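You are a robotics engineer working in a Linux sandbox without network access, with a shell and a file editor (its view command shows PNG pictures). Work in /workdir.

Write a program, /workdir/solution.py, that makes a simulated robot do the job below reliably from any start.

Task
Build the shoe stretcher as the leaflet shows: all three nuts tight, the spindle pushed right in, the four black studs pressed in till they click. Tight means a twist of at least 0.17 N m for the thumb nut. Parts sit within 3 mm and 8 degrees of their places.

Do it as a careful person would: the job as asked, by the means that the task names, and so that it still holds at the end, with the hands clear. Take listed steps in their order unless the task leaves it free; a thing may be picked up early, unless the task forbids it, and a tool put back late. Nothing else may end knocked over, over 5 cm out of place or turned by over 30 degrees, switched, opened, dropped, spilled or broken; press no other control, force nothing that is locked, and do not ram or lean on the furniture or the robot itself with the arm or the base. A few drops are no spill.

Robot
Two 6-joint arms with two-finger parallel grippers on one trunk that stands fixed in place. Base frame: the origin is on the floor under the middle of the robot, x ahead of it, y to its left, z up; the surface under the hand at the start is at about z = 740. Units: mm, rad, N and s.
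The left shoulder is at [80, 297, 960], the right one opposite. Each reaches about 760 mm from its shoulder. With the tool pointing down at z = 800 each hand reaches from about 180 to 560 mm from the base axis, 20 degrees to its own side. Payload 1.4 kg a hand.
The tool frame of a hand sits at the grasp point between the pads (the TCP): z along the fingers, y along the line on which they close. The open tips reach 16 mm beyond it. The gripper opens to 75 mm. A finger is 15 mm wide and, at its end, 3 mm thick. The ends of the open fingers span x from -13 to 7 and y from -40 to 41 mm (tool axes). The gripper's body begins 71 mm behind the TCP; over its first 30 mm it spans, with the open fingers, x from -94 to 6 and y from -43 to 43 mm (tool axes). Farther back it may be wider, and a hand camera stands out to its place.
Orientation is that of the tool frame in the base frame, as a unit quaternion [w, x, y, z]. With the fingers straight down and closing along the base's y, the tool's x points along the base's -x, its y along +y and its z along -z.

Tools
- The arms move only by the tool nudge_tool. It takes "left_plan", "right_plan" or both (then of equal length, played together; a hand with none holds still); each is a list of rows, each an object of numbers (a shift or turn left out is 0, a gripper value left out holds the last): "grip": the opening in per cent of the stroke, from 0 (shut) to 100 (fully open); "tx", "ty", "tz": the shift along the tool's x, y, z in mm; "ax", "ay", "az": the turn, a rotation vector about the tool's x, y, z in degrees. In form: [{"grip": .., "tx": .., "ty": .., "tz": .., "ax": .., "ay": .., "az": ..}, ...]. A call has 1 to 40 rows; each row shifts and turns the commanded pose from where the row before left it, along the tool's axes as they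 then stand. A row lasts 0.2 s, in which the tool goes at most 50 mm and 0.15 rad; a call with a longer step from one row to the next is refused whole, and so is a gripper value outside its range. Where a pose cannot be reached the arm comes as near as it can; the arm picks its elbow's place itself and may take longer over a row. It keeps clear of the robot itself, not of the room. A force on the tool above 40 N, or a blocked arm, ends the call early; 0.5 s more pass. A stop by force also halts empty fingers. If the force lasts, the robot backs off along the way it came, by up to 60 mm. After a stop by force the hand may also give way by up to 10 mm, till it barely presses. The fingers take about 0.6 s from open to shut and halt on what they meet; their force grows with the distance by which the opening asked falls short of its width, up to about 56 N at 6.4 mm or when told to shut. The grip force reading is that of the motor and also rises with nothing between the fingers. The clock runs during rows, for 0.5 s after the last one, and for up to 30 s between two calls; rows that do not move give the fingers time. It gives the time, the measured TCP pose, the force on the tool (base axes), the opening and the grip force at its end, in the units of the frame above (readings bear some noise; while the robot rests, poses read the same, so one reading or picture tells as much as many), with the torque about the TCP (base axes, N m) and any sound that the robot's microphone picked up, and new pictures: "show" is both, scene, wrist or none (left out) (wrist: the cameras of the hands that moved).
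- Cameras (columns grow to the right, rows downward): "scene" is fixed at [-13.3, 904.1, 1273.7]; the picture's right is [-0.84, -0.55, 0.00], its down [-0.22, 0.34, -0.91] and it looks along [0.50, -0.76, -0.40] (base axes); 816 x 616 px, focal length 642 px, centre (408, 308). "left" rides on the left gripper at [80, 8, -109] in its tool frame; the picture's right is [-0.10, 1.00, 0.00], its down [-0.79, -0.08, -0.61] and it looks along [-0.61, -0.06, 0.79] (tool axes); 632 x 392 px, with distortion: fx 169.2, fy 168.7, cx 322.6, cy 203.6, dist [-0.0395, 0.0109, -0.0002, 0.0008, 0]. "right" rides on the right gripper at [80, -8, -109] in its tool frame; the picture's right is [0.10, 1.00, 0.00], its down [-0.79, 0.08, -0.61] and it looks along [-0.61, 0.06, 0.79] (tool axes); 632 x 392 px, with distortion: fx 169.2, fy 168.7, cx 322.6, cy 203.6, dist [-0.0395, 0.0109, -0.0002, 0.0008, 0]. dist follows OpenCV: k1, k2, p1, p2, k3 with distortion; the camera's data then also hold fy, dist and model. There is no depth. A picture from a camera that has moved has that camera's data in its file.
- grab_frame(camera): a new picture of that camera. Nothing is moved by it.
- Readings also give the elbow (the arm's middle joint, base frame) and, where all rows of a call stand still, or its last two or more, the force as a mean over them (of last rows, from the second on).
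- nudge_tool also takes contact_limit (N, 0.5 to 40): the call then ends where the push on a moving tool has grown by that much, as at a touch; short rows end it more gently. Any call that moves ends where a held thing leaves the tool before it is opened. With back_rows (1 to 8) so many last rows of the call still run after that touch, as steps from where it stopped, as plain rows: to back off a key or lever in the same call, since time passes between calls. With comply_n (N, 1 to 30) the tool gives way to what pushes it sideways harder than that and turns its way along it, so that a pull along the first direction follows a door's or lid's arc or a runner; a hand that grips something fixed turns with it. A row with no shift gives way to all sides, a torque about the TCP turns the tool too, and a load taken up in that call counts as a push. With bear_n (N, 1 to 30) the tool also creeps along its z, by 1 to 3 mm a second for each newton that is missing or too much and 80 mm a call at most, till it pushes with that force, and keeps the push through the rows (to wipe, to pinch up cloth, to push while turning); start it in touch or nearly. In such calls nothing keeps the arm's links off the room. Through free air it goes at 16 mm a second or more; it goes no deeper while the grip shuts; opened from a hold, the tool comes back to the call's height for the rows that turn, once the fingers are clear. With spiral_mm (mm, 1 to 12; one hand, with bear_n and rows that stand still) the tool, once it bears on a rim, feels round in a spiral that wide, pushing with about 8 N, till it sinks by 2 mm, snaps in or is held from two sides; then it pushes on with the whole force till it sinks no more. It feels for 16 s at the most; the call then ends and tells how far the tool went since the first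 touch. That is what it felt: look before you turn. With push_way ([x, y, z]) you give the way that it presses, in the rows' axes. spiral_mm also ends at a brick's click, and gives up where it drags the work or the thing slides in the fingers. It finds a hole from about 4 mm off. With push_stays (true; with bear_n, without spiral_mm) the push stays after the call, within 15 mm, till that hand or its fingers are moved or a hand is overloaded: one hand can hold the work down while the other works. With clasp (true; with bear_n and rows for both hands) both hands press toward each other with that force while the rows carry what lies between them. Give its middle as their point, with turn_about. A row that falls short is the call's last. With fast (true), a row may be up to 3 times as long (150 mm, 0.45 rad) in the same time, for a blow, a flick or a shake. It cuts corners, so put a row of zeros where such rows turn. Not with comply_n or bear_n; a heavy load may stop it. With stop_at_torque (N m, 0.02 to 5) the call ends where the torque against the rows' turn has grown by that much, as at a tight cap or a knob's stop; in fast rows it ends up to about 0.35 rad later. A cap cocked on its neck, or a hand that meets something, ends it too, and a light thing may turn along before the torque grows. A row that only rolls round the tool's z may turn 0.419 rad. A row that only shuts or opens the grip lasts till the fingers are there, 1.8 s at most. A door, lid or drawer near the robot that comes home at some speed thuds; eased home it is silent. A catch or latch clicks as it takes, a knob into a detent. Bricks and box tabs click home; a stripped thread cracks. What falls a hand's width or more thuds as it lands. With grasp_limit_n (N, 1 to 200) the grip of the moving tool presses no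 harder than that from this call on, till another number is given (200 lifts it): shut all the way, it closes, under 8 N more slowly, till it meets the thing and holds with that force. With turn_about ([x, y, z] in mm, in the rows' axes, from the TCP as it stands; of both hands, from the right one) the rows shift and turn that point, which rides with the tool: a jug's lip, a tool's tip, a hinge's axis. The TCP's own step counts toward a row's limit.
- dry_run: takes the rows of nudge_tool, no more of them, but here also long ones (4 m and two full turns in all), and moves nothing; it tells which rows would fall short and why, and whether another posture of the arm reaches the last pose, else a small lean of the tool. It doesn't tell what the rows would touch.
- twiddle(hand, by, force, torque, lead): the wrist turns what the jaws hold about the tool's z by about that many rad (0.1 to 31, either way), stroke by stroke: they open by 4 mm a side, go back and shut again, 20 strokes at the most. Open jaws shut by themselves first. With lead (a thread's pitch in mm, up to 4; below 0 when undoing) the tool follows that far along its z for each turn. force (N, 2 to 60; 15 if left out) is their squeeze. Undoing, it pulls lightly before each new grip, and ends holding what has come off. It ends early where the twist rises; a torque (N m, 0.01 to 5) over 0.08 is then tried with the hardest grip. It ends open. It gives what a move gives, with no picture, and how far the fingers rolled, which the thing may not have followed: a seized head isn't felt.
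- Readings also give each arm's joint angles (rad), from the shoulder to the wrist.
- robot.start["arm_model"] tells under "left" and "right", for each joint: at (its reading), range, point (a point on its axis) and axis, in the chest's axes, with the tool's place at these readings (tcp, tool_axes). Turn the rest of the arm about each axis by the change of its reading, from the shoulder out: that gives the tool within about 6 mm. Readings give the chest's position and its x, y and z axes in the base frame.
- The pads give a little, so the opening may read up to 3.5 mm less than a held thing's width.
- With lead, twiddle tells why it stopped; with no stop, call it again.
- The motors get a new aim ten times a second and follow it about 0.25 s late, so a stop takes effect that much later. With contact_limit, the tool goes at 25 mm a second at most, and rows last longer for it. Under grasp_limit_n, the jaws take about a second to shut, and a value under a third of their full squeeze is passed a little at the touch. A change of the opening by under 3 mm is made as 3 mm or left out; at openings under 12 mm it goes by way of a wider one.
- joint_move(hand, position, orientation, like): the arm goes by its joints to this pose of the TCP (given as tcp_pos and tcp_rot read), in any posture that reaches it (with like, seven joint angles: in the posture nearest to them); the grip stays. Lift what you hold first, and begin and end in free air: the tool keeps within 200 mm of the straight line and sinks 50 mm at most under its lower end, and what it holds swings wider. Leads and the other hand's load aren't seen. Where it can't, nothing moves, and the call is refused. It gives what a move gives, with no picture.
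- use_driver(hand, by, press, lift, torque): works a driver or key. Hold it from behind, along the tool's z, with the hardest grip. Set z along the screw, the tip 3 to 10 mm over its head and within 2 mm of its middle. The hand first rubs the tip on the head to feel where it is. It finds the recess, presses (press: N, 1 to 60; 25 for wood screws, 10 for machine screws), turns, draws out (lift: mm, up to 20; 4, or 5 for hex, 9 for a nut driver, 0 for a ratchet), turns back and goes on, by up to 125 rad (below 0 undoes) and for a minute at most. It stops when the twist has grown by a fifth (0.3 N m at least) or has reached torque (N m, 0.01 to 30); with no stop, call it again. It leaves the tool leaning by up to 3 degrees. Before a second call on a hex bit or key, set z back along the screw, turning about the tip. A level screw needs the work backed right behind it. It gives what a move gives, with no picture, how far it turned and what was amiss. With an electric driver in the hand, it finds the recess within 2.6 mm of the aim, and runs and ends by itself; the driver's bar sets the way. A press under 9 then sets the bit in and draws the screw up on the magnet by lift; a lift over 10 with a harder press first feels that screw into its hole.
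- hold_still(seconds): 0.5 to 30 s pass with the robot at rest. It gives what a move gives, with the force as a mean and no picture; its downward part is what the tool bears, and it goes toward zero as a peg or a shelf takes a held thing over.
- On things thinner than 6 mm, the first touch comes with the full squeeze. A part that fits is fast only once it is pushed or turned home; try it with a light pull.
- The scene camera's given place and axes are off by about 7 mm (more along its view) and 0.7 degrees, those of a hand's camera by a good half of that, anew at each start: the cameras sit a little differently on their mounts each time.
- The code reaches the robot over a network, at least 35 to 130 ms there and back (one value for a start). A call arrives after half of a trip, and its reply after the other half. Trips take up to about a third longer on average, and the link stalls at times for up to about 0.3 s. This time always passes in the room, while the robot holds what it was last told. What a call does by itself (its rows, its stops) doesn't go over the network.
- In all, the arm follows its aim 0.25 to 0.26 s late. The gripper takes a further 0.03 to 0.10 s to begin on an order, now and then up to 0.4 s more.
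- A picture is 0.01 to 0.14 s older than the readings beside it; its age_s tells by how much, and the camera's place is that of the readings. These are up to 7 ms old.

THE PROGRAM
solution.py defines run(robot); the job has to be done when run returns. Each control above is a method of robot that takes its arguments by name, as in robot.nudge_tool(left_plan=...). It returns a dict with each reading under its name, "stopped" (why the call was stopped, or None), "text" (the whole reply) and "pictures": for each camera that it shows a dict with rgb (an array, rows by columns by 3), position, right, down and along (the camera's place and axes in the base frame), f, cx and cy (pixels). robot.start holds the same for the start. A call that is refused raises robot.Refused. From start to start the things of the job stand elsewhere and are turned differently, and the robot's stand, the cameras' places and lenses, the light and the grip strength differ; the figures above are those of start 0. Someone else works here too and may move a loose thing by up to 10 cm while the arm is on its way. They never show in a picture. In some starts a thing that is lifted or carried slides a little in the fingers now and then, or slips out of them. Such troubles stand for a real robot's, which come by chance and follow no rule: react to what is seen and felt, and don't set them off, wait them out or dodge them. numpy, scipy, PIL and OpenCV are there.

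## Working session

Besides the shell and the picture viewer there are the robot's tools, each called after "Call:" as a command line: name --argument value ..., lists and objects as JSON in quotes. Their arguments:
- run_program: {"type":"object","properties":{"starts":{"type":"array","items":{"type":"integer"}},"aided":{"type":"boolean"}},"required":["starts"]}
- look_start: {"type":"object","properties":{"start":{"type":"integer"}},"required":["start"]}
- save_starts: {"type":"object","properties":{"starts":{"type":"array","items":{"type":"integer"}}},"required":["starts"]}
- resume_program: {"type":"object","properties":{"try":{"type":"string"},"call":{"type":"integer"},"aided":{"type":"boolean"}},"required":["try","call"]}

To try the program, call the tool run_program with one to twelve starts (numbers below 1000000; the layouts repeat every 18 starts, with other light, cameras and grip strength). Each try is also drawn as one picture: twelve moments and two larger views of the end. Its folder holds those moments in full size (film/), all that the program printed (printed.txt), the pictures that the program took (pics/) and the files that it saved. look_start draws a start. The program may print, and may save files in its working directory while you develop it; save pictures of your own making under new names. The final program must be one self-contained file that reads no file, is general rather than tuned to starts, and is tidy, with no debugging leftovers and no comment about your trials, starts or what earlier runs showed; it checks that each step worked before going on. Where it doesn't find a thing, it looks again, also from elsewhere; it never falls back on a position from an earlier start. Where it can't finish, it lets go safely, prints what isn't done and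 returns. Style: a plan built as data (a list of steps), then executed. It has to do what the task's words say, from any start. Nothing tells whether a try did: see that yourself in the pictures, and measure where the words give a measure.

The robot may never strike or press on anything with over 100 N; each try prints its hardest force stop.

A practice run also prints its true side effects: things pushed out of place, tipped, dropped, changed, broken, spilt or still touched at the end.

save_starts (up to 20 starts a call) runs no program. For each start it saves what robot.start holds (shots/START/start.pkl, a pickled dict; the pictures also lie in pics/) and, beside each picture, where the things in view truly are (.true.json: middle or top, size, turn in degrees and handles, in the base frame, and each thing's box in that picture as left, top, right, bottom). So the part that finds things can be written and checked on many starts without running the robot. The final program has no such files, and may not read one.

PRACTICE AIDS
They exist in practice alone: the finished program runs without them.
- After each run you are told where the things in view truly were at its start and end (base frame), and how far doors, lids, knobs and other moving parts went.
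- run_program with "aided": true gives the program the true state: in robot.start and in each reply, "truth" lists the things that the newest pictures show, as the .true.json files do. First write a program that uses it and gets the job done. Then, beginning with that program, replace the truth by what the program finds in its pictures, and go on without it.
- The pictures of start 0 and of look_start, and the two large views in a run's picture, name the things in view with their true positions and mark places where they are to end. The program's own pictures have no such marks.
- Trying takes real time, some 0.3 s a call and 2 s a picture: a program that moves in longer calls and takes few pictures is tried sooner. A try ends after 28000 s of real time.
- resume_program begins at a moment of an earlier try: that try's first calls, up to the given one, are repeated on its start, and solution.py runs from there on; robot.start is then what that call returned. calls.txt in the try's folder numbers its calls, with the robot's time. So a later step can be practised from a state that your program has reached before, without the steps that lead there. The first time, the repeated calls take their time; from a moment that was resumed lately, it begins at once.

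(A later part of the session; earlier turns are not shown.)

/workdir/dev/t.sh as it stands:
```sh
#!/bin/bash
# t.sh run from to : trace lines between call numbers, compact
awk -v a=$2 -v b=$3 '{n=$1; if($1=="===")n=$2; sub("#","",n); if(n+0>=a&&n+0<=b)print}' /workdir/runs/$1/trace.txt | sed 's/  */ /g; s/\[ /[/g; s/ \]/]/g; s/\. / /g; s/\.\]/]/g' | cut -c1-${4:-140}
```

```bash
cd /workdir; dev/t.sh 021_start2 123 150 | sed 's/Mz[-0-9.]* w[0-9.]* //'; dev/t.sh 021_start2 205 300 | sed 's/Mz[-0-9.]* w[0-9.]* //'
```

```text
#123 look l frame:T0.73
#123 choose wedge True 0.70 moved [0.2 0.4 -0.1 0.4 -0.1 0.3]
#123 rests wedge [0.4 -0.1 0.3] frame [318 -13 740] y-82
=== #123 t196 cpu25 fit the bearing 0
#123 plan bearing [234 44 740] y37 right [236 46 776] z[-0.2 -0.2 -1] yaw37 skew0 w20 o44
#127 look r bearing:T0.79
#127 observe ['bearing', 'nut'] False nut0.00 beari0.80 nut0.93 nut0.00
#129 look r bearing:T0.77
#131 grasped bearing F[3 4 -0] lag[-1.5 -0.1 -1.2] off [0.7 -0.4 0.5]
#133 look r bearing:T0.83 (dz-1 tilt1/0)
#136 look r frame:T0.81 bearing:T0.57 (dz-0 tilt1/1)
#137 F[0 -1 -0] lag[1 -1.6 0] off [-1.8 -0.6 36.9] yaw98
#138 look r frame:T0.81 bearing:T0.79 (dz-3 tilt15/1)
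#139 F[0 -1 1] lag[-0.3 -1.8 -3] off [5.4 -0.2 32.5] yaw100
#140 F[-1 -1 3] lag[0.5 -1.6 -6.6] off [8.5 5.3 32.1] yaw98
#141 look r frame:T0.82 bearing:T0.84 (dz-6 tilt1/14)
#142 F[-0 -1 1] lag[-0.5 -2.7 -1.3] off [4 3.8 30.4] yaw96
#143 F[-0 -2 1] lag[-4.9 -3.8 -4.5] off [6.7 3.4 29.8] yaw98
#144 look r frame:T0.64 bearing:T0.89 (dz-7 tilt2/14)
#145 F[0 2 1] lag[-0.5 -2.3 -2.4] off [4.6 -0 30.1] yaw100
#146 F[0 2 2] lag[-0.4 -2 -5.7] off [8.4 6.4 29.5] yaw98
#147 look r frame:T0.78 bearing:T0.84 (dz-7 tilt0/15)
#148 F[0 0 1] lag[-0.1 -0.5 -2.4] off [6.4 3.5 30.6] yaw95
#149 F[-1 -1 1] lag[-3.3 -1.8 -5.3] off [8.9 1 29.7] yaw97
#150 look r frame:T0.73 bearing:T0.86 (dz-7 tilt1/15)
#205 F[1 2 -0] lag[0.2 -1.4 7.1] off [1.4 -0.6 28.3] yaw97
#207 look r frame:T0.73 bearing:T0.89 (dz-8 tilt0/15)
#208 F[-0 0 3] lag[0.8 0.1 -5.9] off [3.1 -3.2 26.5] yaw99
#209 F[-0 3 2] lag[-0.3 -3.4 -4.1] off [-1.2 2.3 25.2] yaw97
#209 SETBACK the bearing did not go in
=== #209 t345 cpu38 fit the bearing 1
#209 set_down bearing [420 -220 740] y90
#211 look r bearing:T0.83 (dz-8 tilt1/15)
#215 look r bearing:T0.85
#215 plan bearing [421 -224 740] y90 right [421 -224 777] z[-0 0 -1] yaw90 skew0 w20 o44
#218 look r bearing:T0.82
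#220 look r bearing:T0.82
#222 grasped bearing F[1 2 1] lag[-0.3 -0.7 -1.3] off [-0.8 0.2 0.4]
#224 look r bearing:T0.89 (dz-1 tilt0/0)
#227 look r frame:T0.69 bearing:T0.81 (dz-1 tilt0/0)
#228 F[-1 -1 -1] lag[1.4 -1.1 0.5] off [-1.5 -1.3 36.7] yaw98
#229 look r frame:T0.67 bearing:T0.84 (dz-1 tilt0/0)
#230 F[-0 0 1] lag[-0.2 -0.6 -0.9] off [-1.1 -1.2 29.4] yaw97
#231 F[1 1 -1] lag[3.8 -2.4 3.3] off [-0.2 1.1 21] yaw97
#232 look r frame:T0.71 bearing:T0.79 (dz-1 tilt1/2)
#233 F[0 0 -1] lag[1.2 -1.8 0.2] off [-1.7 -0.4 12.3] yaw97
#236 look r frame:T0.70
#236 choose bearing True 0.65 moved [-0.4 0 0.1 0 0.2 0.1]
#236 rests bearing [-0 -0.2 0.1] frame [318 -11 741] y-83
=== #236 t377 cpu44 fit the heel block 0
#236 plan heel [309 358 740] y-64 left [312 352 770] z[0 -0 -1] yaw-64 skew0 w49 o73
#240 look l heel:T0.84
#242 look l heel:T0.83
#244 grasped heel F[1 1 1] lag[-1.3 -0.4 -1] off [-0.8 0.5 0.3]
#246 look l heel:T0.81 (dz-0 tilt0/0)
#249 look l frame:T0.73 heel:T0.81 (dz-0 tilt1/1)
#250 F[-0 -2 -0] lag[-1.1 -0.6 -0.6] off [-0.3 1.4 52.7] yaw-83
#251 look l frame:T0.77 heel:T0.81 (dz-0 tilt0/1)
#252 F[-1 0 6] lag[-2.3 0.3 -7.2] off [0.7 1.4 45.5] yaw-83
#253 F[0 0 -0] lag[-1.4 0.5 -1.4] off [0.1 0.2 39.2] yaw-82
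#254 F[0 -1 6] lag[-2.2 0.3 -10.2] off [0.4 0.7 32.7] yaw-82
#255 F[0 0 1] lag[-1.9 0 -2.9] off [0.2 0 27.9] yaw-83
#256 F[-2 3 1] lag[-0.9 0.1 -1.6] off [0 -0.5 12.7] yaw-83
#257 F[0 1 3] lag[-1.5 0.6 -4] off [0.7 0 -0] yaw-83
#258 F[0 -0 5] lag[-2 0.2 -5.6] off [0.3 0.6 -0.1] yaw-83
#261 look l frame:T0.79
#261 choose heel True 0.85 moved [0.1 -0.2 -0.1 -0 0.3 0.2]
#261 rests heel [0 0.2 0.2] frame [318 -10 741] y-82
=== #261 t414 cpu46 fit the link plate 0
#261 plan link [414 92 758] y7 left [414 92 771] z[0 0 -1] yaw-83 skew0 w24 o48
#264 look l board:T0.69 link:T0.82
#266 look l link:T0.78
#268 grasped link F[1 -1 -0] lag[-0.6 1.5 -2.1] off [0.3 0.2 -0.7]
#270 look l link:T0.75 (dz-1 tilt0/1)
#273 look l frame:T0.73 link:T0.73 (dz-1 tilt0/0)
#274 F[0 -0 0] lag[-1.2 -0.6 -1.8] off [-0.3 1.2 23.9] yaw8
#275 look l frame:T0.76 link:T0.69 (dz-0 tilt0/0)
#276 F[-0 -1 -0] lag[-1.1 -0.9 -1.6] off [-0.2 0.2 8.7] yaw8
#279 look l frame:T0.73
#279 choose link True 0.69 moved [-0.1 -0 0 -0 -0 0]
#279 rests link [0 0 0] frame [317 -12 740] y-82
=== #279 t434 cpu49 tighten the right nut 0
#279 plan nut [331 -202 740] y1 right [331 -202 760] z[0 0 -1] yaw1 skew0 w23 o47
#283 look r nut:T0.89
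#285 look r nut:T0.88
#287 grasped nut F[-1 1 -0] lag[-0.4 -0 -0.2] off [-0.6 -0.1 1.6]
#289 look r nut:T0.86 (dz-0 tilt1/1)
#292 look r frame:T0.77 nut:T0.87 (dz-1 tilt0/0)
#293 F[-1 0 1] lag[-0.8 -0.8 -1.1] off [-0.6 0.8 19.1] yaw37
#294 look r frame:T0.77 nut:T0.83 (dz-1 tilt0/0)
#295 F[-1 1 0] lag[-0.2 -1.3 -0.6] off [-0.4 0.3 4.8] yaw37
#296 F[0 2 2] lag[-0.3 -1.6 -4.4] off [-0.7 0.3 4.6] yaw37
#299 look r frame:T0.78
#299 choose nut True 0.85 moved [-0.2 0 0 0 0.3 -0.1]
#299 rests nut [-0.2 -0.1 5.9] frame [317 -13 740] y-82
```

```bash
cd /workdir; wc -l src/*.py; ls; ls runs 2>/dev/null | tail -30
```

```text
     6 src/build.py
   100 src/exp.py
   109 src/hook.py
    21 src/lab.py
    88 src/lab2.py
   110 src/p0_head.py
   261 src/p1_shapes.py
    45 src/p2_arm.py
   281 src/p3_see.py
   332 src/p4_world.py
    64 src/p5_site.py
   208 src/p6_plan.py
   141 src/p7_hand.py
   280 src/p8_job.py
   302 src/p9_build.py
    12 src/surv.py
  2360 total
dev
pics
runs
shots
solution.py
src
start0
w
009_start2
010_start2
011_start2
012_start2
013_start2
014_start2
015_start2
016_start2
017_start2
018_start0
018_start1
018_start10
018_start11
018_start2
018_start3
018_start4
018_start5
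018_start6
018_start7
018_start8
018_start9
019_start2
020_start1
020_start17
020_start2
020_start6
021_start1
021_start17
021_start2
021_start6
```

```bash
cd /workdir; cat src/p9_build.py
```

```text
# ---------------------------------------------------------------- building

@dataclass
class Seat:
    """A part's place in the frame's axes, and heights above it: where the part first meets the work, where the
    fingers let go, and where it then rests. The seat moves with the toe blocks named as its guides. A pocket has
    a corner, given as a direction, into which the part is slid."""
    kind: str
    place: np.ndarray
    entry: float
    release: float = 0.0
    rest: float = 0.0
    pivot: tuple = (0, 0, 0)
    guides: tuple = ()
    corner: tuple = None


TOE_PLACES = {"left toe": shift(80, 22, 4), "right toe": shift(80, -22, 4)}
PECKS = [(r * np.cos(2.4 * k), r * np.sin(2.4 * k), 0.8 * r * np.sin(1.7 * k)) for k in range(25) for r in [0.35 * k ** 0.5]]
NUT_GRIP, NUT_OPENING, NUT_PRESS, TIGHT = 20.5, 32, 22, 0.24


class Builder(Bench):
    """The operations that put the stretcher together."""

    def spot(self, seat):
        frame, place = self.frame(), seat.place.copy()
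        guided = [t.local @ inverse(TOE_PLACES[t.kind]) @ place for t in frame.riders() if t.kind in seat.guides]
        place[:2, 3] = np.mean(guided or [place], axis=0)[:2, 3]
        return frame.pose() @ place

    def offset(self, thing, seat):
        """How far a thing's pivot is from where it is to end, in the frame's axes."""
        return carry(inverse(self.spot(seat)), carry(thing.pose(), seat.pivot)) - seat.pivot

    def occupant(self, seat):
        self.complete()
        return next((t for t in self.frame().riders() if t.kind == seat.kind and norm(self.offset(t, seat)[1:2]) < 5
                     and (t.kind == "spindle" or norm(self.offset(t, seat)[:2]) < 5)), None)

    def sight(self, hand, *things):
        """Sees how the frame and the hand's load now lie."""
        frame = self.frame()
        seen = hand.look(frame, *filter(None, [*things, hand.load]))
        if seen[0] is False and frame.score < 0.35:
            self.world.lose(frame)
            raise Trouble("the frame has been moved")

    def bring_to(self, seat, stations):
        """Gives the hand that holds a part for this seat, and the turn of the part that it is to keep."""
        twins = SHAPES[seat.kind].twins()
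        hand, goal = self.bring(lambda: self.nearest(seat.kind, self.spot(seat)[:3, 3]),
                                lambda: [[self.spot(seat) @ T @ twin for T in stations] for twin in twins])
        return hand, min(twins, key=lambda twin: gap_between(self.spot(seat) @ twin, goal[0])[1])

    def insert(self, seat):
        """Lowers a part onto its seat. Where it lands on a rim, it is raised and tried again."""
        hand, twin = self.bring_to(seat, [shift(z=seat.release), shift(z=seat.entry)])
        thing, drift, height = hand.load, np.zeros(3), seat.entry
        lowest = seat.release - (1 if seat.release > seat.rest else 5)

        def tool(height, aside=shift()):
            return self.spot(seat) @ shift(*height * Z - drift) @ aside @ twin @ inverse(thing.local)

        def go(pace, *tools):
            if not hand.go(tools, pace):
                raise Trouble(f"the hand cannot follow with the {seat.kind}")
            return self.offset(thing, seat)

        self.move(hand, tool(height + 16))
        self.sight(hand)
        go(4, tool(height + 6))
        self.sight(hand)
        drift += 0.75 * (self.offset(thing, seat) - (height + 6) * Z)
        for attempt, (x, y, yaw) in enumerate(PECKS):
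            aim = height - 7
            if attempt % 6 == 5:
                go(5, tool(height + 8))
                hand.reset_aim()
                self.sight(hand)
            if seat.corner and height > seat.entry - 3:
                way = unit(seat.corner) * (1, (-1) ** attempt, 1)
                lean = spin(np.cross(Z, way), 5)
                back, on = shift(*-2.5 * way) @ lean, shift(*5 * way)
                go(4, tool(height + 8), tool(height + 6, back), tool(height - 3, back))
                go(2, tool(height - 3, on @ lean), tool(aim, on))
                self.frame().unsettle(self.frame().play(1, 1.5))
                self.sight(hand)
                height = self.offset(thing, seat)[2]
            else:
                aside = shift(x, y) @ spin(Z, yaw, seat.pivot)
                *landed, height = go(5, *[tool(height + 8), tool(height + 5, aside)][:2 * attempt], tool(aim, aside))
                drift[:2] += 0.3 * (np.array(landed) - (x, y)) * (height > aim + 4.5)
            while height < max(aim + 4.5, seat.release + 2.5) and aim > lowest:
                aim = max(min(height - 16, aim - 4), lowest)
                height = go(5, tool(aim))[2]
            if height < seat.release + 2.5:
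                return hand, twin
        raise Trouble(f"the {seat.kind} did not go in")

    def height_on(self, hand, thing, seat):
        """Sees how high a part that was let go sits above its place."""
        frame = self.frame()
        frame.unsettle(frame.play(1, 1))
        self.sight(hand)
        turned = pose(turn=thing.shape.alike(np.eye(4), thing.local)[:3, :3])
        poses = [self.spot(seat) @ shift(z=height) @ turned for height in np.arange(seat.rest, seat.entry + 2, 3)]
        if not self.world.choose(hand, hand.view, thing, poses, scatter(1, 0.6)):
            self.world.lose(thing)
            raise Trouble(f"the {seat.kind} is not on its seat")
        return self.offset(thing, seat)[2]

    def leave(self, hand, seat, twin):
        thing = hand.load
        self.let_go(hand, 8)
        thing.place(self.spot(seat) @ shift(z=seat.rest) @ twin, scatter(0.7, 0.7), self.frame())
        return self.height_on(hand, thing, seat)

    def fit(self, seat):
        """Puts a part on its seat."""
        thing = self.occupant(seat)
        if thing and self.offset(thing, seat)[2] < seat.rest + 2:
            return
        if thing:
            thing.place(thing.pose(), scatter(1, 1))
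        hand, twin = self.insert(seat)
        if self.leave(hand, seat, twin) > seat.rest + 2:
            raise Trouble(f"the {seat.kind} did not go right down")

    def press_stud(self, seat):
        """Sets a stud in its socket and presses until it clicks."""
        if self.occupant(seat):
            return
        hand, twin = self.insert(seat)
        start, clicked = hand.aim, False
        for depth in range(8, 41, 4):
            hand.drive([shift(z=-depth) @ start], 4)
            clicked = "heard" in hand.text and any(sound in hand.text for sound in ("snap", "click"))
            if clicked:
                break
        hand.drive([shift(z=4) @ start], 8)
        if not clicked:
            raise Trouble("a stud did not click")
        self.leave(hand, seat, twin)

    def stroke_for(self, seat):
        """The hand that can turn a nut farthest at one go, and the tool's yaws along that stroke."""
        centre, options = carry(self.spot(seat), Z * NUT_GRIP), []
        for hand, span in itertools.product(self.hands, (200, 160, 120, 80)):
            bearing = np.arctan2(*(centre - arm_base(hand.side))[1::-1]) / DEG
            for middle in (0, 60, -60):
                yaws = bearing + middle + np.linspace(span / 2, -span / 2, span // 20 + 1)
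                cost = reach_cost(hand, np.array([tool_pose(centre + Z * z, yaw) for yaw in yaws for z in (-15, 30)]))
                options.append((cost.mean() - span / 40 + 0.5 * hand.parked, len(options), hand, yaws))
        cost, _, hand, yaws = min(options)
        if np.isinf(cost):
            raise Trouble("a nut is out of reach")
        return hand, yaws

    def tighten(self, seat):
        """Spins a nut down stroke by stroke, and tightens it while pressing the frame onto the table."""
        self.fit(seat)
        nut, (hand, yaws) = self.occupant(seat), self.stroke_for(seat)

        def tool(yaw, lower=0.0):
            return tool_pose(carry(self.spot(seat), Z * (height + NUT_GRIP - lower)), yaw)

        height = self.offset(nut, seat)[2]
        self.move(hand, tool(yaws[0], -25), NUT_OPENING)
        for _ in range(round(11 * 360 / np.ptp(yaws))):
            hand.reset_aim()
            self.frame().unsettle(self.frame().play(1.5, 1.5))
            nut.unsettle(scatter(0.1, (0.1, 0.1, 0.3)))
            self.sight(hand, nut)
            height = max(self.offset(nut, seat)[2], 0)
            hand.go([tool(yaws[0])], 6)
            if height > 0.9 + np.ptp(yaws) / 360:
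                hand.drive([hand.aim] + [hand.reading_for(tool(yaw, 1.5)) for yaw in yaws[1:]], 60, 0, fast=True)
            elif self.bear_and_turn(hand, tool, yaws):
                return self.let_go(hand, 10)
            if abs(hand.opening + 1 - PINCHES["nut"][0].width) > 4:
                raise Trouble("the fingers are not round the nut")
            nut.local = shift(z=-min(np.ptp(yaws) / 360, height)) @ nut.local
            hand.drive([hand.aim] + [hand.reading_for(tool(yaw, -2)) for yaw in yaws[-2::-1]], 60, NUT_OPENING, fast=True)
        raise Trouble("a nut did not get tight")

    def bear_and_turn(self, hand, tool, yaws):
        """One slow stroke under pressure; True as soon as the nut is tight."""
        hand.drive([hand.aim, hand.reading_for(tool(yaws[0], NUT_PRESS))], 8, 0)
        yaw, twist = yaws[0], 0.0
        while twist < TIGHT and yaw > yaws[-1]:
            yaw = max(yaw - (16 if twist < 0.1 else 5), yaws[-1])
            hand.go([tool(yaw, NUT_PRESS)], 20)
            twist = hand.torque[2]
        hand.go([tool(yaw + 2.5, NUT_PRESS), tool(yaw + 2.5)], 8)
        return twist >= TIGHT

    def feed(self, hand, seat, twin, depths):
        """Pushes the spindle along its bore to these distances from home; where it catches, it is tried a little aside."""
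        spindle, frame = hand.load, self.frame()

        def tool(depth, peck=0):
            return self.spot(seat) @ shift(depth, *(1.6 * np.array(PECKS[peck][:2]))) @ twin @ inverse(spindle.local)

        for depth in depths:
            for peck in range(8):
                hand.go([tool(depth - 14, peck)] * (peck > 0) + [tool(depth, peck)], 8)
                frame.unsettle(frame.play(1, 3))
                self.sight(hand)
                if self.offset(spindle, seat)[0] > depth - 8:
                    break
            else:
                raise Trouble("the spindle caught in its bore")

    def push_spindle(self, seat):
        """Feeds the spindle through the heel by its rod, then pushes it home by its handle."""
        if not self.occupant(seat):
            hand, twin = self.bring_to(seat, [shift(-195), shift(-88)])
            spindle = hand.load
            self.move(hand, self.spot(seat) @ shift(-195, 0, 20) @ twin @ inverse(spindle.local))
            self.sight(hand)
            hand.go([self.spot(seat) @ shift(-195) @ twin @ inverse(spindle.local)], 5)
            self.sight(hand)
            self.feed(hand, seat, twin, (-168, -88))
            self.let_go(hand, 20)
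            spindle.place(spindle.pose(), scatter(1, 1), self.frame())
        spindle = self.occupant(seat)
        spindle.local = spindle.shape.alike(spindle.local, np.eye(4))
        grips = grips_on("spindle", [HANDLE])
        grips = grips[np.abs(grips.tool[:, 2, 1]) < 0.1]
        routes = Routes(self, spindle, [[spindle.pose(), self.spot(seat)]], grips)
        hand, grip, opening = routes.first()
        self.move(hand, self.above(hand, spindle.pose() @ grip.tool), opening)
        self.sight(hand, spindle)
        self.grasp(hand, spindle, grip)
        self.sight(hand)
        self.feed(hand, seat, np.eye(4), [depth for depth in (-44, -4) if depth > self.offset(spindle, seat)[0]])
        hand.go([self.spot(seat) @ shift(10) @ inverse(spindle.local)], 3)
        self.let_go(hand, 14)
        spindle.place(self.spot(seat), scatter(0.5, (2, 0.5, 0.5)), self.frame())
        self.frame().unsettle(self.frame().play(2, 5))
        self.sight(hand, spindle)
        if self.offset(spindle, seat)[0] < -2:
            raise Trouble("the spindle is not right in")


# ---------------------------------------------------------------- the plan

def toe_seat(kind, side):
    return Seat(kind, TOE_PLACES[kind], 47, pivot=(TOE_HOLE[0], side * TOE_HOLE[1], 0))


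def nut_seat(x, y, z):
    return Seat("nut", shift(x, y, z), 12, 6, 6)


def stud_seat(toe, side, x, y, z):
    return Seat("stud", TOE_PLACES[toe] @ shift(x, side * y, z - 6), 6, 1.5, guides=(toe,))


TOES = {"right toe": -1, "left toe": 1}
PLAN = [
    ("look over the table", Builder.survey),
    ("lay the frame", Builder.lay_frame),
    *((f"fit the {toe} block", Builder.fit, toe_seat(toe, side)) for toe, side in TOES.items()),
    ("fit the wedge", Builder.fit, Seat("wedge", shift(71, 0, 4), 36, 10, guides=tuple(TOES), corner=(-3, 4, 0))),
    ("fit the bearing", Builder.fit, Seat("bearing", shift(27, 0, 4), 31, 13, guides=tuple(TOES), corner=(2, 4, 0))),
    ("fit the heel block", Builder.fit, Seat("heel", shift(-92.1, 0, 4), 46, pivot=(2.1, 13.5, 0))),
    ("fit the link plate", Builder.fit, Seat("link", shift(27, 0, 35), 16, 10)),
    ("tighten the right nut", Builder.tighten, nut_seat(27, -24, 39)),
    ("tighten the left nut", Builder.tighten, nut_seat(27, 24, 39)),
    ("tighten the heel nut", Builder.tighten, nut_seat(-90, 13.5, 38)),
    ("push the spindle in", Builder.push_spindle, Seat("spindle", shift(-48, 0, 18.3), 0)),
    *((f"press the {row} stud into the {toe} block", Builder.press_stud, stud_seat(toe, side, *socket))
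      for row, socket in zip(("rear", "front"), TOE_SOCKETS) for toe, side in TOES.items()),
]
ATTEMPTS = 6


def carry_out(builder, name, operation, *details):
    """Does one step, beginning it again after each setback. True when it is done."""
    for builder.setbacks in range(ATTEMPTS):
        try:
            if builder.setbacks:
                builder.recover()
            operation(builder, *details)
            print(f"Done: {name}.")
            return True
        except Trouble as trouble:
            print(f"Setback ({name}): {trouble}.")
    return False


def run(robot):
    builder = Builder(robot)
    for number, step in enumerate(PLAN):
        if not carry_out(builder, *step):
            print("Not done:", "; ".join(name for name, *_ in PLAN[number:]))
            break
    builder.withdraw()
```

```bash
cd /workdir; cat src/p8_job.py
```

```text
# ---------------------------------------------------------------- the bench

SURVEY = (((400, 120, 920), -15, 20), ((450, 380, 920), 10, 28), ((330, 300, 900), 0, 8))
FIXTURES, PARTS = ("leaflet", "board", "rack"), [kind for kind in LOOKS if kind not in ("board", "rack")]
WORK_ZONE, SPINDLE_LANE = np.array([(-118, -50), (152, 50)]), np.array([(-372, -24), (-110, 24)])


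def outside(box_corners, points):
    """How far points lie outside a rectangle."""
    return np.maximum(box_corners[0] - points[..., :2], points[..., :2] - box_corners[1]).max(-1)


class Bench:
    """Finds the things on the table, takes them and puts them down."""

    def __init__(self, robot):
        self.world = World()
        self.hands = self.world.arms = [Hand(self.world, name, robot) for name in SIDES]
        self.table, self.reserved = None, np.zeros(MAP_SIZE, bool)
        self.setbacks, self.dice = 0, np.random.default_rng(0)

    def whim(self, size):
        """After a setback, a random addition to the costs makes the next attempt a different one."""
        return self.dice.random(size) * 0.6 * self.setbacks

    def terrain(self, but=None):
        return Terrain(self.world.bodies(but))

    def park(self, hand):
        if not hand.parked:
            hand.travel(tool_pose((230, 500 * hand.side, 950), 40 * hand.side), self.terrain(hand.load))
            hand.parked = True

    def move(self, hand, goal, opening=None):
        for other in self.hands:
            if other is not hand:
                self.park(other)
        hand.travel(goal, self.terrain(hand.load), opening)

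    def survey_poses(self):
        return [(hand, tool_pose((x, y * hand.side, z), yaw * hand.side, tilt))
                for hand in self.hands for (x, y, z), yaw, tilt in SURVEY]

    def survey(self):
        """Looks over the table from both sides, and charts its edges and the leaflet."""
        shots = []
        for hand, T in self.survey_poses():
            self.move(hand, T, 75)
            shots.append((hand, hand.reading, hand.snapshot()))
            self.world.observe(hand, shots[-1][2], [kind for kind in LOOKS if kind not in ("link", "spindle", "stud")])
            shots[-1][2].blurred.clear()
        for hand, reading, view in shots:
            view.pose = hand.pose_for(reading) @ hand.mount
        bare, white = (chart_colour([view for _, _, view in shots], colour) for colour in (BARE, WHITE))
        self.table, leaflet = table_room(bare), leaflet_pose(bare, white)
        if leaflet is not None and not self.world.named("leaflet"):
            Thing(self.world, "leaflet", leaflet @ shift(y=-8), scatter(0, 0))
        self.complete()

    def viewpoints(self, spot, count):
        """Hands and tool poses from which a spot is seen well, from different sides."""
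        terrain, options, chosen = self.terrain(), [], []
        for hand, turn, tilt, far in itertools.product(self.hands, range(-90, 91, 30), (0, 15, 30, 45), (115, 170)):
            bearing = np.arctan2(*(spot - arm_base(hand.side))[1::-1]) / DEG
            T = tool_pose((*spot[:2], TABLE + 15), bearing + turn, tilt) @ shift(-30, 0, -far)
            if terrain.depth(2, T, np.vstack([finger_probes(75), BODY_PROBES])) < -20 and not hand.load:
                options.append((reach_cost(hand, T) + abs(turn) / 90 + abs(tilt - 15) / 40 + far / 200, hand, T))
        for cost, hand, T in sorted(options, key=lambda option: option[0]):
            if np.isfinite(cost) and len(chosen) < count and all(gap_between(T, S)[1] > 50 for _, S in chosen):
                chosen.append((hand, T))
        return chosen

    def missing(self):
        """The kinds to look for: parts that are unaccounted for, or what they lie on."""
        world = self.world
        holders = [kind for kind in HOLDERS if not world.named(kind) and (world.loads[kind] or kind == "frame")]
        riding = [kind for holder in holders for kind, _ in world.loads[holder]]
        return holders + [kind for kind in PARTS[1:] if len(world.named(kind)) + riding.count(kind) < COUNTS[kind]]

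    def lookouts(self):
        """Where to look from: around the places where things were lost, then all over the table."""
        for spot in self.world.lost:
            yield from ((*viewpoint, (spot, 220)) for viewpoint in self.viewpoints(spot, 3))
        for x, y in ((380, 0), (380, -260), (380, 260), (620, -250), (620, 0), (620, 250), (620, 470), (240, 130),
                     (240, -130), (350, 470), (400, -470)):
            yield from ((*viewpoint, None) for viewpoint in self.viewpoints(np.array([x, y, TABLE]), 1))
        yield from ((*viewpoint, None) for viewpoint in self.survey_poses())

    def complete(self):
        """Looks around until every part is accounted for."""
        lookouts = self.lookouts()
        while self.missing():
            hand, T, area = next(lookouts, (None, None, None))
            if not hand:
                raise Trouble(f"not found: {', '.join(self.missing())}")
            self.move(hand, T, 75)
            view = hand.snapshot()
            self.world.observe(hand, view, self.look_alikes(*self.missing()), area=area)
            if self.missing() and self.world.lost:
                self.world.observe(hand, view, self.missing(), True, area)
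        self.world.lost.clear()

    def look_alikes(self, *kinds):
        """These kinds, and the loose parts that may have been taken for them."""
        colours = {LOOKS[kind][0] for kind in kinds}
        return sorted({*kinds, *(t.kind for t in self.world.things
                                 if t.kind in PARTS and not t.holder and LOOKS[t.kind][0] in colours)})

    def confirm(self, hand, thing):
        """Looks at a thing that is about to be taken; True if it is what and where it was thought to be."""
        world, before = self.world, thing.pose()
        seen = hand.look(*filter(None, [thing.holder]), thing)
        if thing.holder and seen[0] is False and not seen[-1]:
            world.lose(thing.holder)
        elif not thing.holder and thing.kind != "frame" and (not seen[-1] or thing.nearest > 240):
            world.observe(hand, hand.view, self.look_alikes(thing.kind), before[2, 2] < 0.9, (thing.middle(), 140))
        if thing in world.things and not seen[-1]:
            world.lose(thing)
        return thing in world.things and np.all(np.array(gap_between(before, thing.pose())) < (14, 8))

    def grasp(self, hand, thing, grip):
        """From above the grip, goes down and closes."""
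        hand.go([shift(z=9) @ thing.pose() @ grip.tool], 14)
        if hand.look(thing) == [False] and thing.score < 0.3:
            self.world.lose(thing)
            raise Trouble(f"the {thing.kind} has been moved")
        tool = thing.pose() @ grip.tool
        hand.ease(shift(z=-1.5) @ tool, 4)
        if hand.pose()[2, 3] > tool[2, 3] + 4:
            raise Trouble(f"the fingers did not get down beside the {thing.kind}")
        hand.grip(0)
        if hand.opening < 1.5 or (abs(hand.opening + 1 - grip.width) > 4 and np.allclose(grip.tool, grip.square)):
            raise Trouble(f"the fingers did not close properly on the {thing.kind}")
        thing.place(thing.pose(), scatter(2, 1.5), hand)
        hand.load = thing

    def lift(self, hand, grip):
        """Lifts what was grasped and sees how it lies in the fingers, which square and centre it between them."""
        thing, square = hand.load, inverse(grip.square)
        if thing.kind == "bearing" and (hand.opening > 20.4) != (grip.width > 20.4):
            square, thing.local = square @ spin(Z, 90), thing.local @ spin(Z, 90)
        hand.rise(22, 8)
        if np.allclose(grip.tool, grip.square):
            local = nudge(move_of(thing.local @ inverse(square)) * (0, 1, 0, 1, 0, 1)) @ square
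            lever = twist_map(inverse(local))
            thing.place(hand.pose() @ local, lever @ scatter((1.5, 0.7, 2), 0.7) @ lever.T, hand)
            hand.look(thing)
        else:
            hand.look()
            poses = [blend(hand.pose() @ square, thing.pose(), share) for share in (0, 0.3, 0.6, 1)]
            if not self.world.choose(hand, hand.view, thing, poses, scatter(3, 2)):
                self.world.track(hand, hand.view, thing, (10, 20))

    def take(self, find, goals):
        """Picks up the thing that find names. Gives the hand, the grip and the routes onward."""
        for _ in range(5):
            self.complete()
            thing = find()
            routes = Routes(self, thing, goals())
            hand, grip, opening = routes.first()
            self.move(hand, self.above(hand, thing.pose() @ grip.tool), opening)
            if self.confirm(hand, thing):
                self.grasp(hand, thing, grip)
                self.lift(hand, grip)
                return hand, grip, routes
        raise Trouble("a part was not where it had been seen")

    @staticmethod
    def above(hand, tool):
        """The pose from which to look at a grip."""
        return shift(z=HOVER if np.isfinite(reach_cost(hand, shift(z=HOVER) @ tool)) else 30) @ tool

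    def bring(self, find, goals):
        """Takes a thing, by way of stops if need be, until a hand holds it so that it can go to one of the goals."""
        for _ in range(6):
            hand, grip, routes = self.take(find, goals)
            goal, stop = routes.next(hand, grip)
            if goal:
                return hand, goal
            self.set_down(hand, stop)
            if not routes.goals:
                return None, None
        raise Trouble("a part could not be brought round")

    def set_down(self, hand, T):
        thing = hand.load
        self.move(hand, shift(z=15) @ T @ inverse(thing.local))
        hand.look(thing)
        hand.go([shift(z=-3.5) @ T @ inverse(thing.local)], 4)
        T = shift(*(thing.middle() - carry(T, thing.shape.middle))[:2]) @ T
        self.let_go(hand, 14)
        thing.place(T, on_table(T, 2, 1.5) + scatter(3, 0.3) * (T[2, 2] < 0.99))
        if hand.look(thing) == [False]:
            self.world.lose(thing)

    def let_go(self, hand, spare):
        """Opens the fingers by so much and rises clear; the load stays where it is."""
        thing, hand.load = hand.load, None
        if thing:
            thing.place(thing.pose(), scatter(1, 1))
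        hand.grip(hand.opening + spare)
        hand.rise(max(mm for mm in (20, 35, 50) if mm == 20 or np.isfinite(reach_cost(hand, shift(z=mm) @ hand.pose()))))

    def recover(self):
        """After a setback: puts down what is held and raises the hands."""
        for hand in self.hands:
            if hand.load and hand.opening > 1.5:
                held = np.rec.array([(inverse(hand.load.local),) * 2 + (hand.opening + 1, 0, False)], dtype=GRIP)
                self.set_down(hand, Routes(self, hand.load, []).next(hand, held[0])[1])
            elif not hand.parked:
                if hand.load:
                    hand.drop()
                self.let_go(hand, 12)

    def withdraw(self):
        """Lets go of everything and takes the hands clear."""
        for action in (self.recover, *(lambda hand=hand: self.park(hand) for hand in self.hands)):
            try:
                action()
            except Trouble as trouble:
                print(f"While withdrawing: {trouble}.")

    def choose_site(self):
        """Where the frame is to lie: in easy reach, with a free lane for the spindle and few parts in the way."""
        frame = self.world.named("frame")[0]
        sites = np.array([frame.pose()] + [flat(x, y, yaw) for x in range(280, 461, 10) for y in range(-130, 131, 10)
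                                           for yaw in range(-122, -57, 8)])
        yaws = np.arctan2(sites[:, 1, 0], sites[:, 0, 0]) / DEG
        cost = (norm(sites[:, :2, 3] - (350, 0)) / 90) ** 2 + ((yaws + 90) / 30) ** 2 + self.whim(len(sites))
        cost[0] -= 1.5
        spots = carry_each(sites, np.array([(-90, 13, 0), (27, 24, 0), (27, -24, 0), (112, 16, 0), (112, -16, 0),
                                            (-260, 0, 0), (-150, 0, 0)]))
        reach = np.array([norm((spots - arm_base(side))[..., :2]) for side in SIDES.values()])
        cost += 0.1 * np.maximum(reach - 465, 240 - reach).min(0).clip(0).sum(1) + 0.1 * (280 - spots[..., 0].min(1)).clip(0)
        corners = carry_each(sites, np.array(box(*WORK_ZONE.T.ravel(), 0, 0)))
        cost += 0.3 * (25 - lookup(self.table, corners).min(1)).clip(0)
        back, gaps = np.linalg.inv(sites), {}
        for thing in self.world.things:
            if thing is not frame and not thing.holder:
                points = carry(thing.pose(), thing.shape.laden(thing.load()).probes)
                points = carry_each(back, thin(points[points[:, 2] < TABLE + 60] * (1, 1, 0), 8))
                gap = gaps[thing] = outside(WORK_ZONE, points).min(1)
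                if thing.kind in FIXTURES:
                    gap = np.minimum(gap, outside(SPINDLE_LANE, points).min(1))
                    cost += 0.03 * (35 - gap).clip(0) + 2 * (8 - gap).clip(0)
                else:
                    cost += np.where(gap < 14, 2.5, 0.04 * (40 - gap).clip(0))
        return sites[cost.argmin()]

    def lay_frame(self):
        """Clears a site and lays the frame there."""
        self.complete()
        site = self.choose_site()
        self.reserved = outside(WORK_ZONE, carry(inverse(site), np.dstack([MAP_POINTS, np.zeros(MAP_SIZE)]))) < 10

        def in_the_way():
            return next((t for t in self.world.things if t.kind in PARTS[1:] and not t.holder and outside(
                WORK_ZONE, carry(inverse(site) @ t.pose(), t.shape.probes)).min() < 12), None)

        while in_the_way():
            thing = in_the_way()
            self.bring(lambda: self.nearest(thing.kind, thing.middle()), list)
        if np.any(np.array(gap_between(self.frame().pose(), site)) > (8, 6)):
            reserved, self.reserved = self.reserved, np.zeros(MAP_SIZE, bool)
            hand, _ = self.bring(self.frame, lambda: [[site]])
            self.set_down(hand, site)
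            self.reserved = reserved
            self.complete()
        if np.any(np.array(gap_between(self.frame().pose(), site)) > (25, 15)):
            raise Trouble("the frame is not at its site")

    def frame(self):
        return self.world.named("frame")[0]

    def nearest(self, kind, spot):
        """Of the parts of a kind that are not yet built in, the nearest to a spot."""
        loose = [t for t in self.world.named(kind) if t.holder not in self.world.named("frame")]
        return min(loose, key=lambda t: norm(t.middle() - spot))
```

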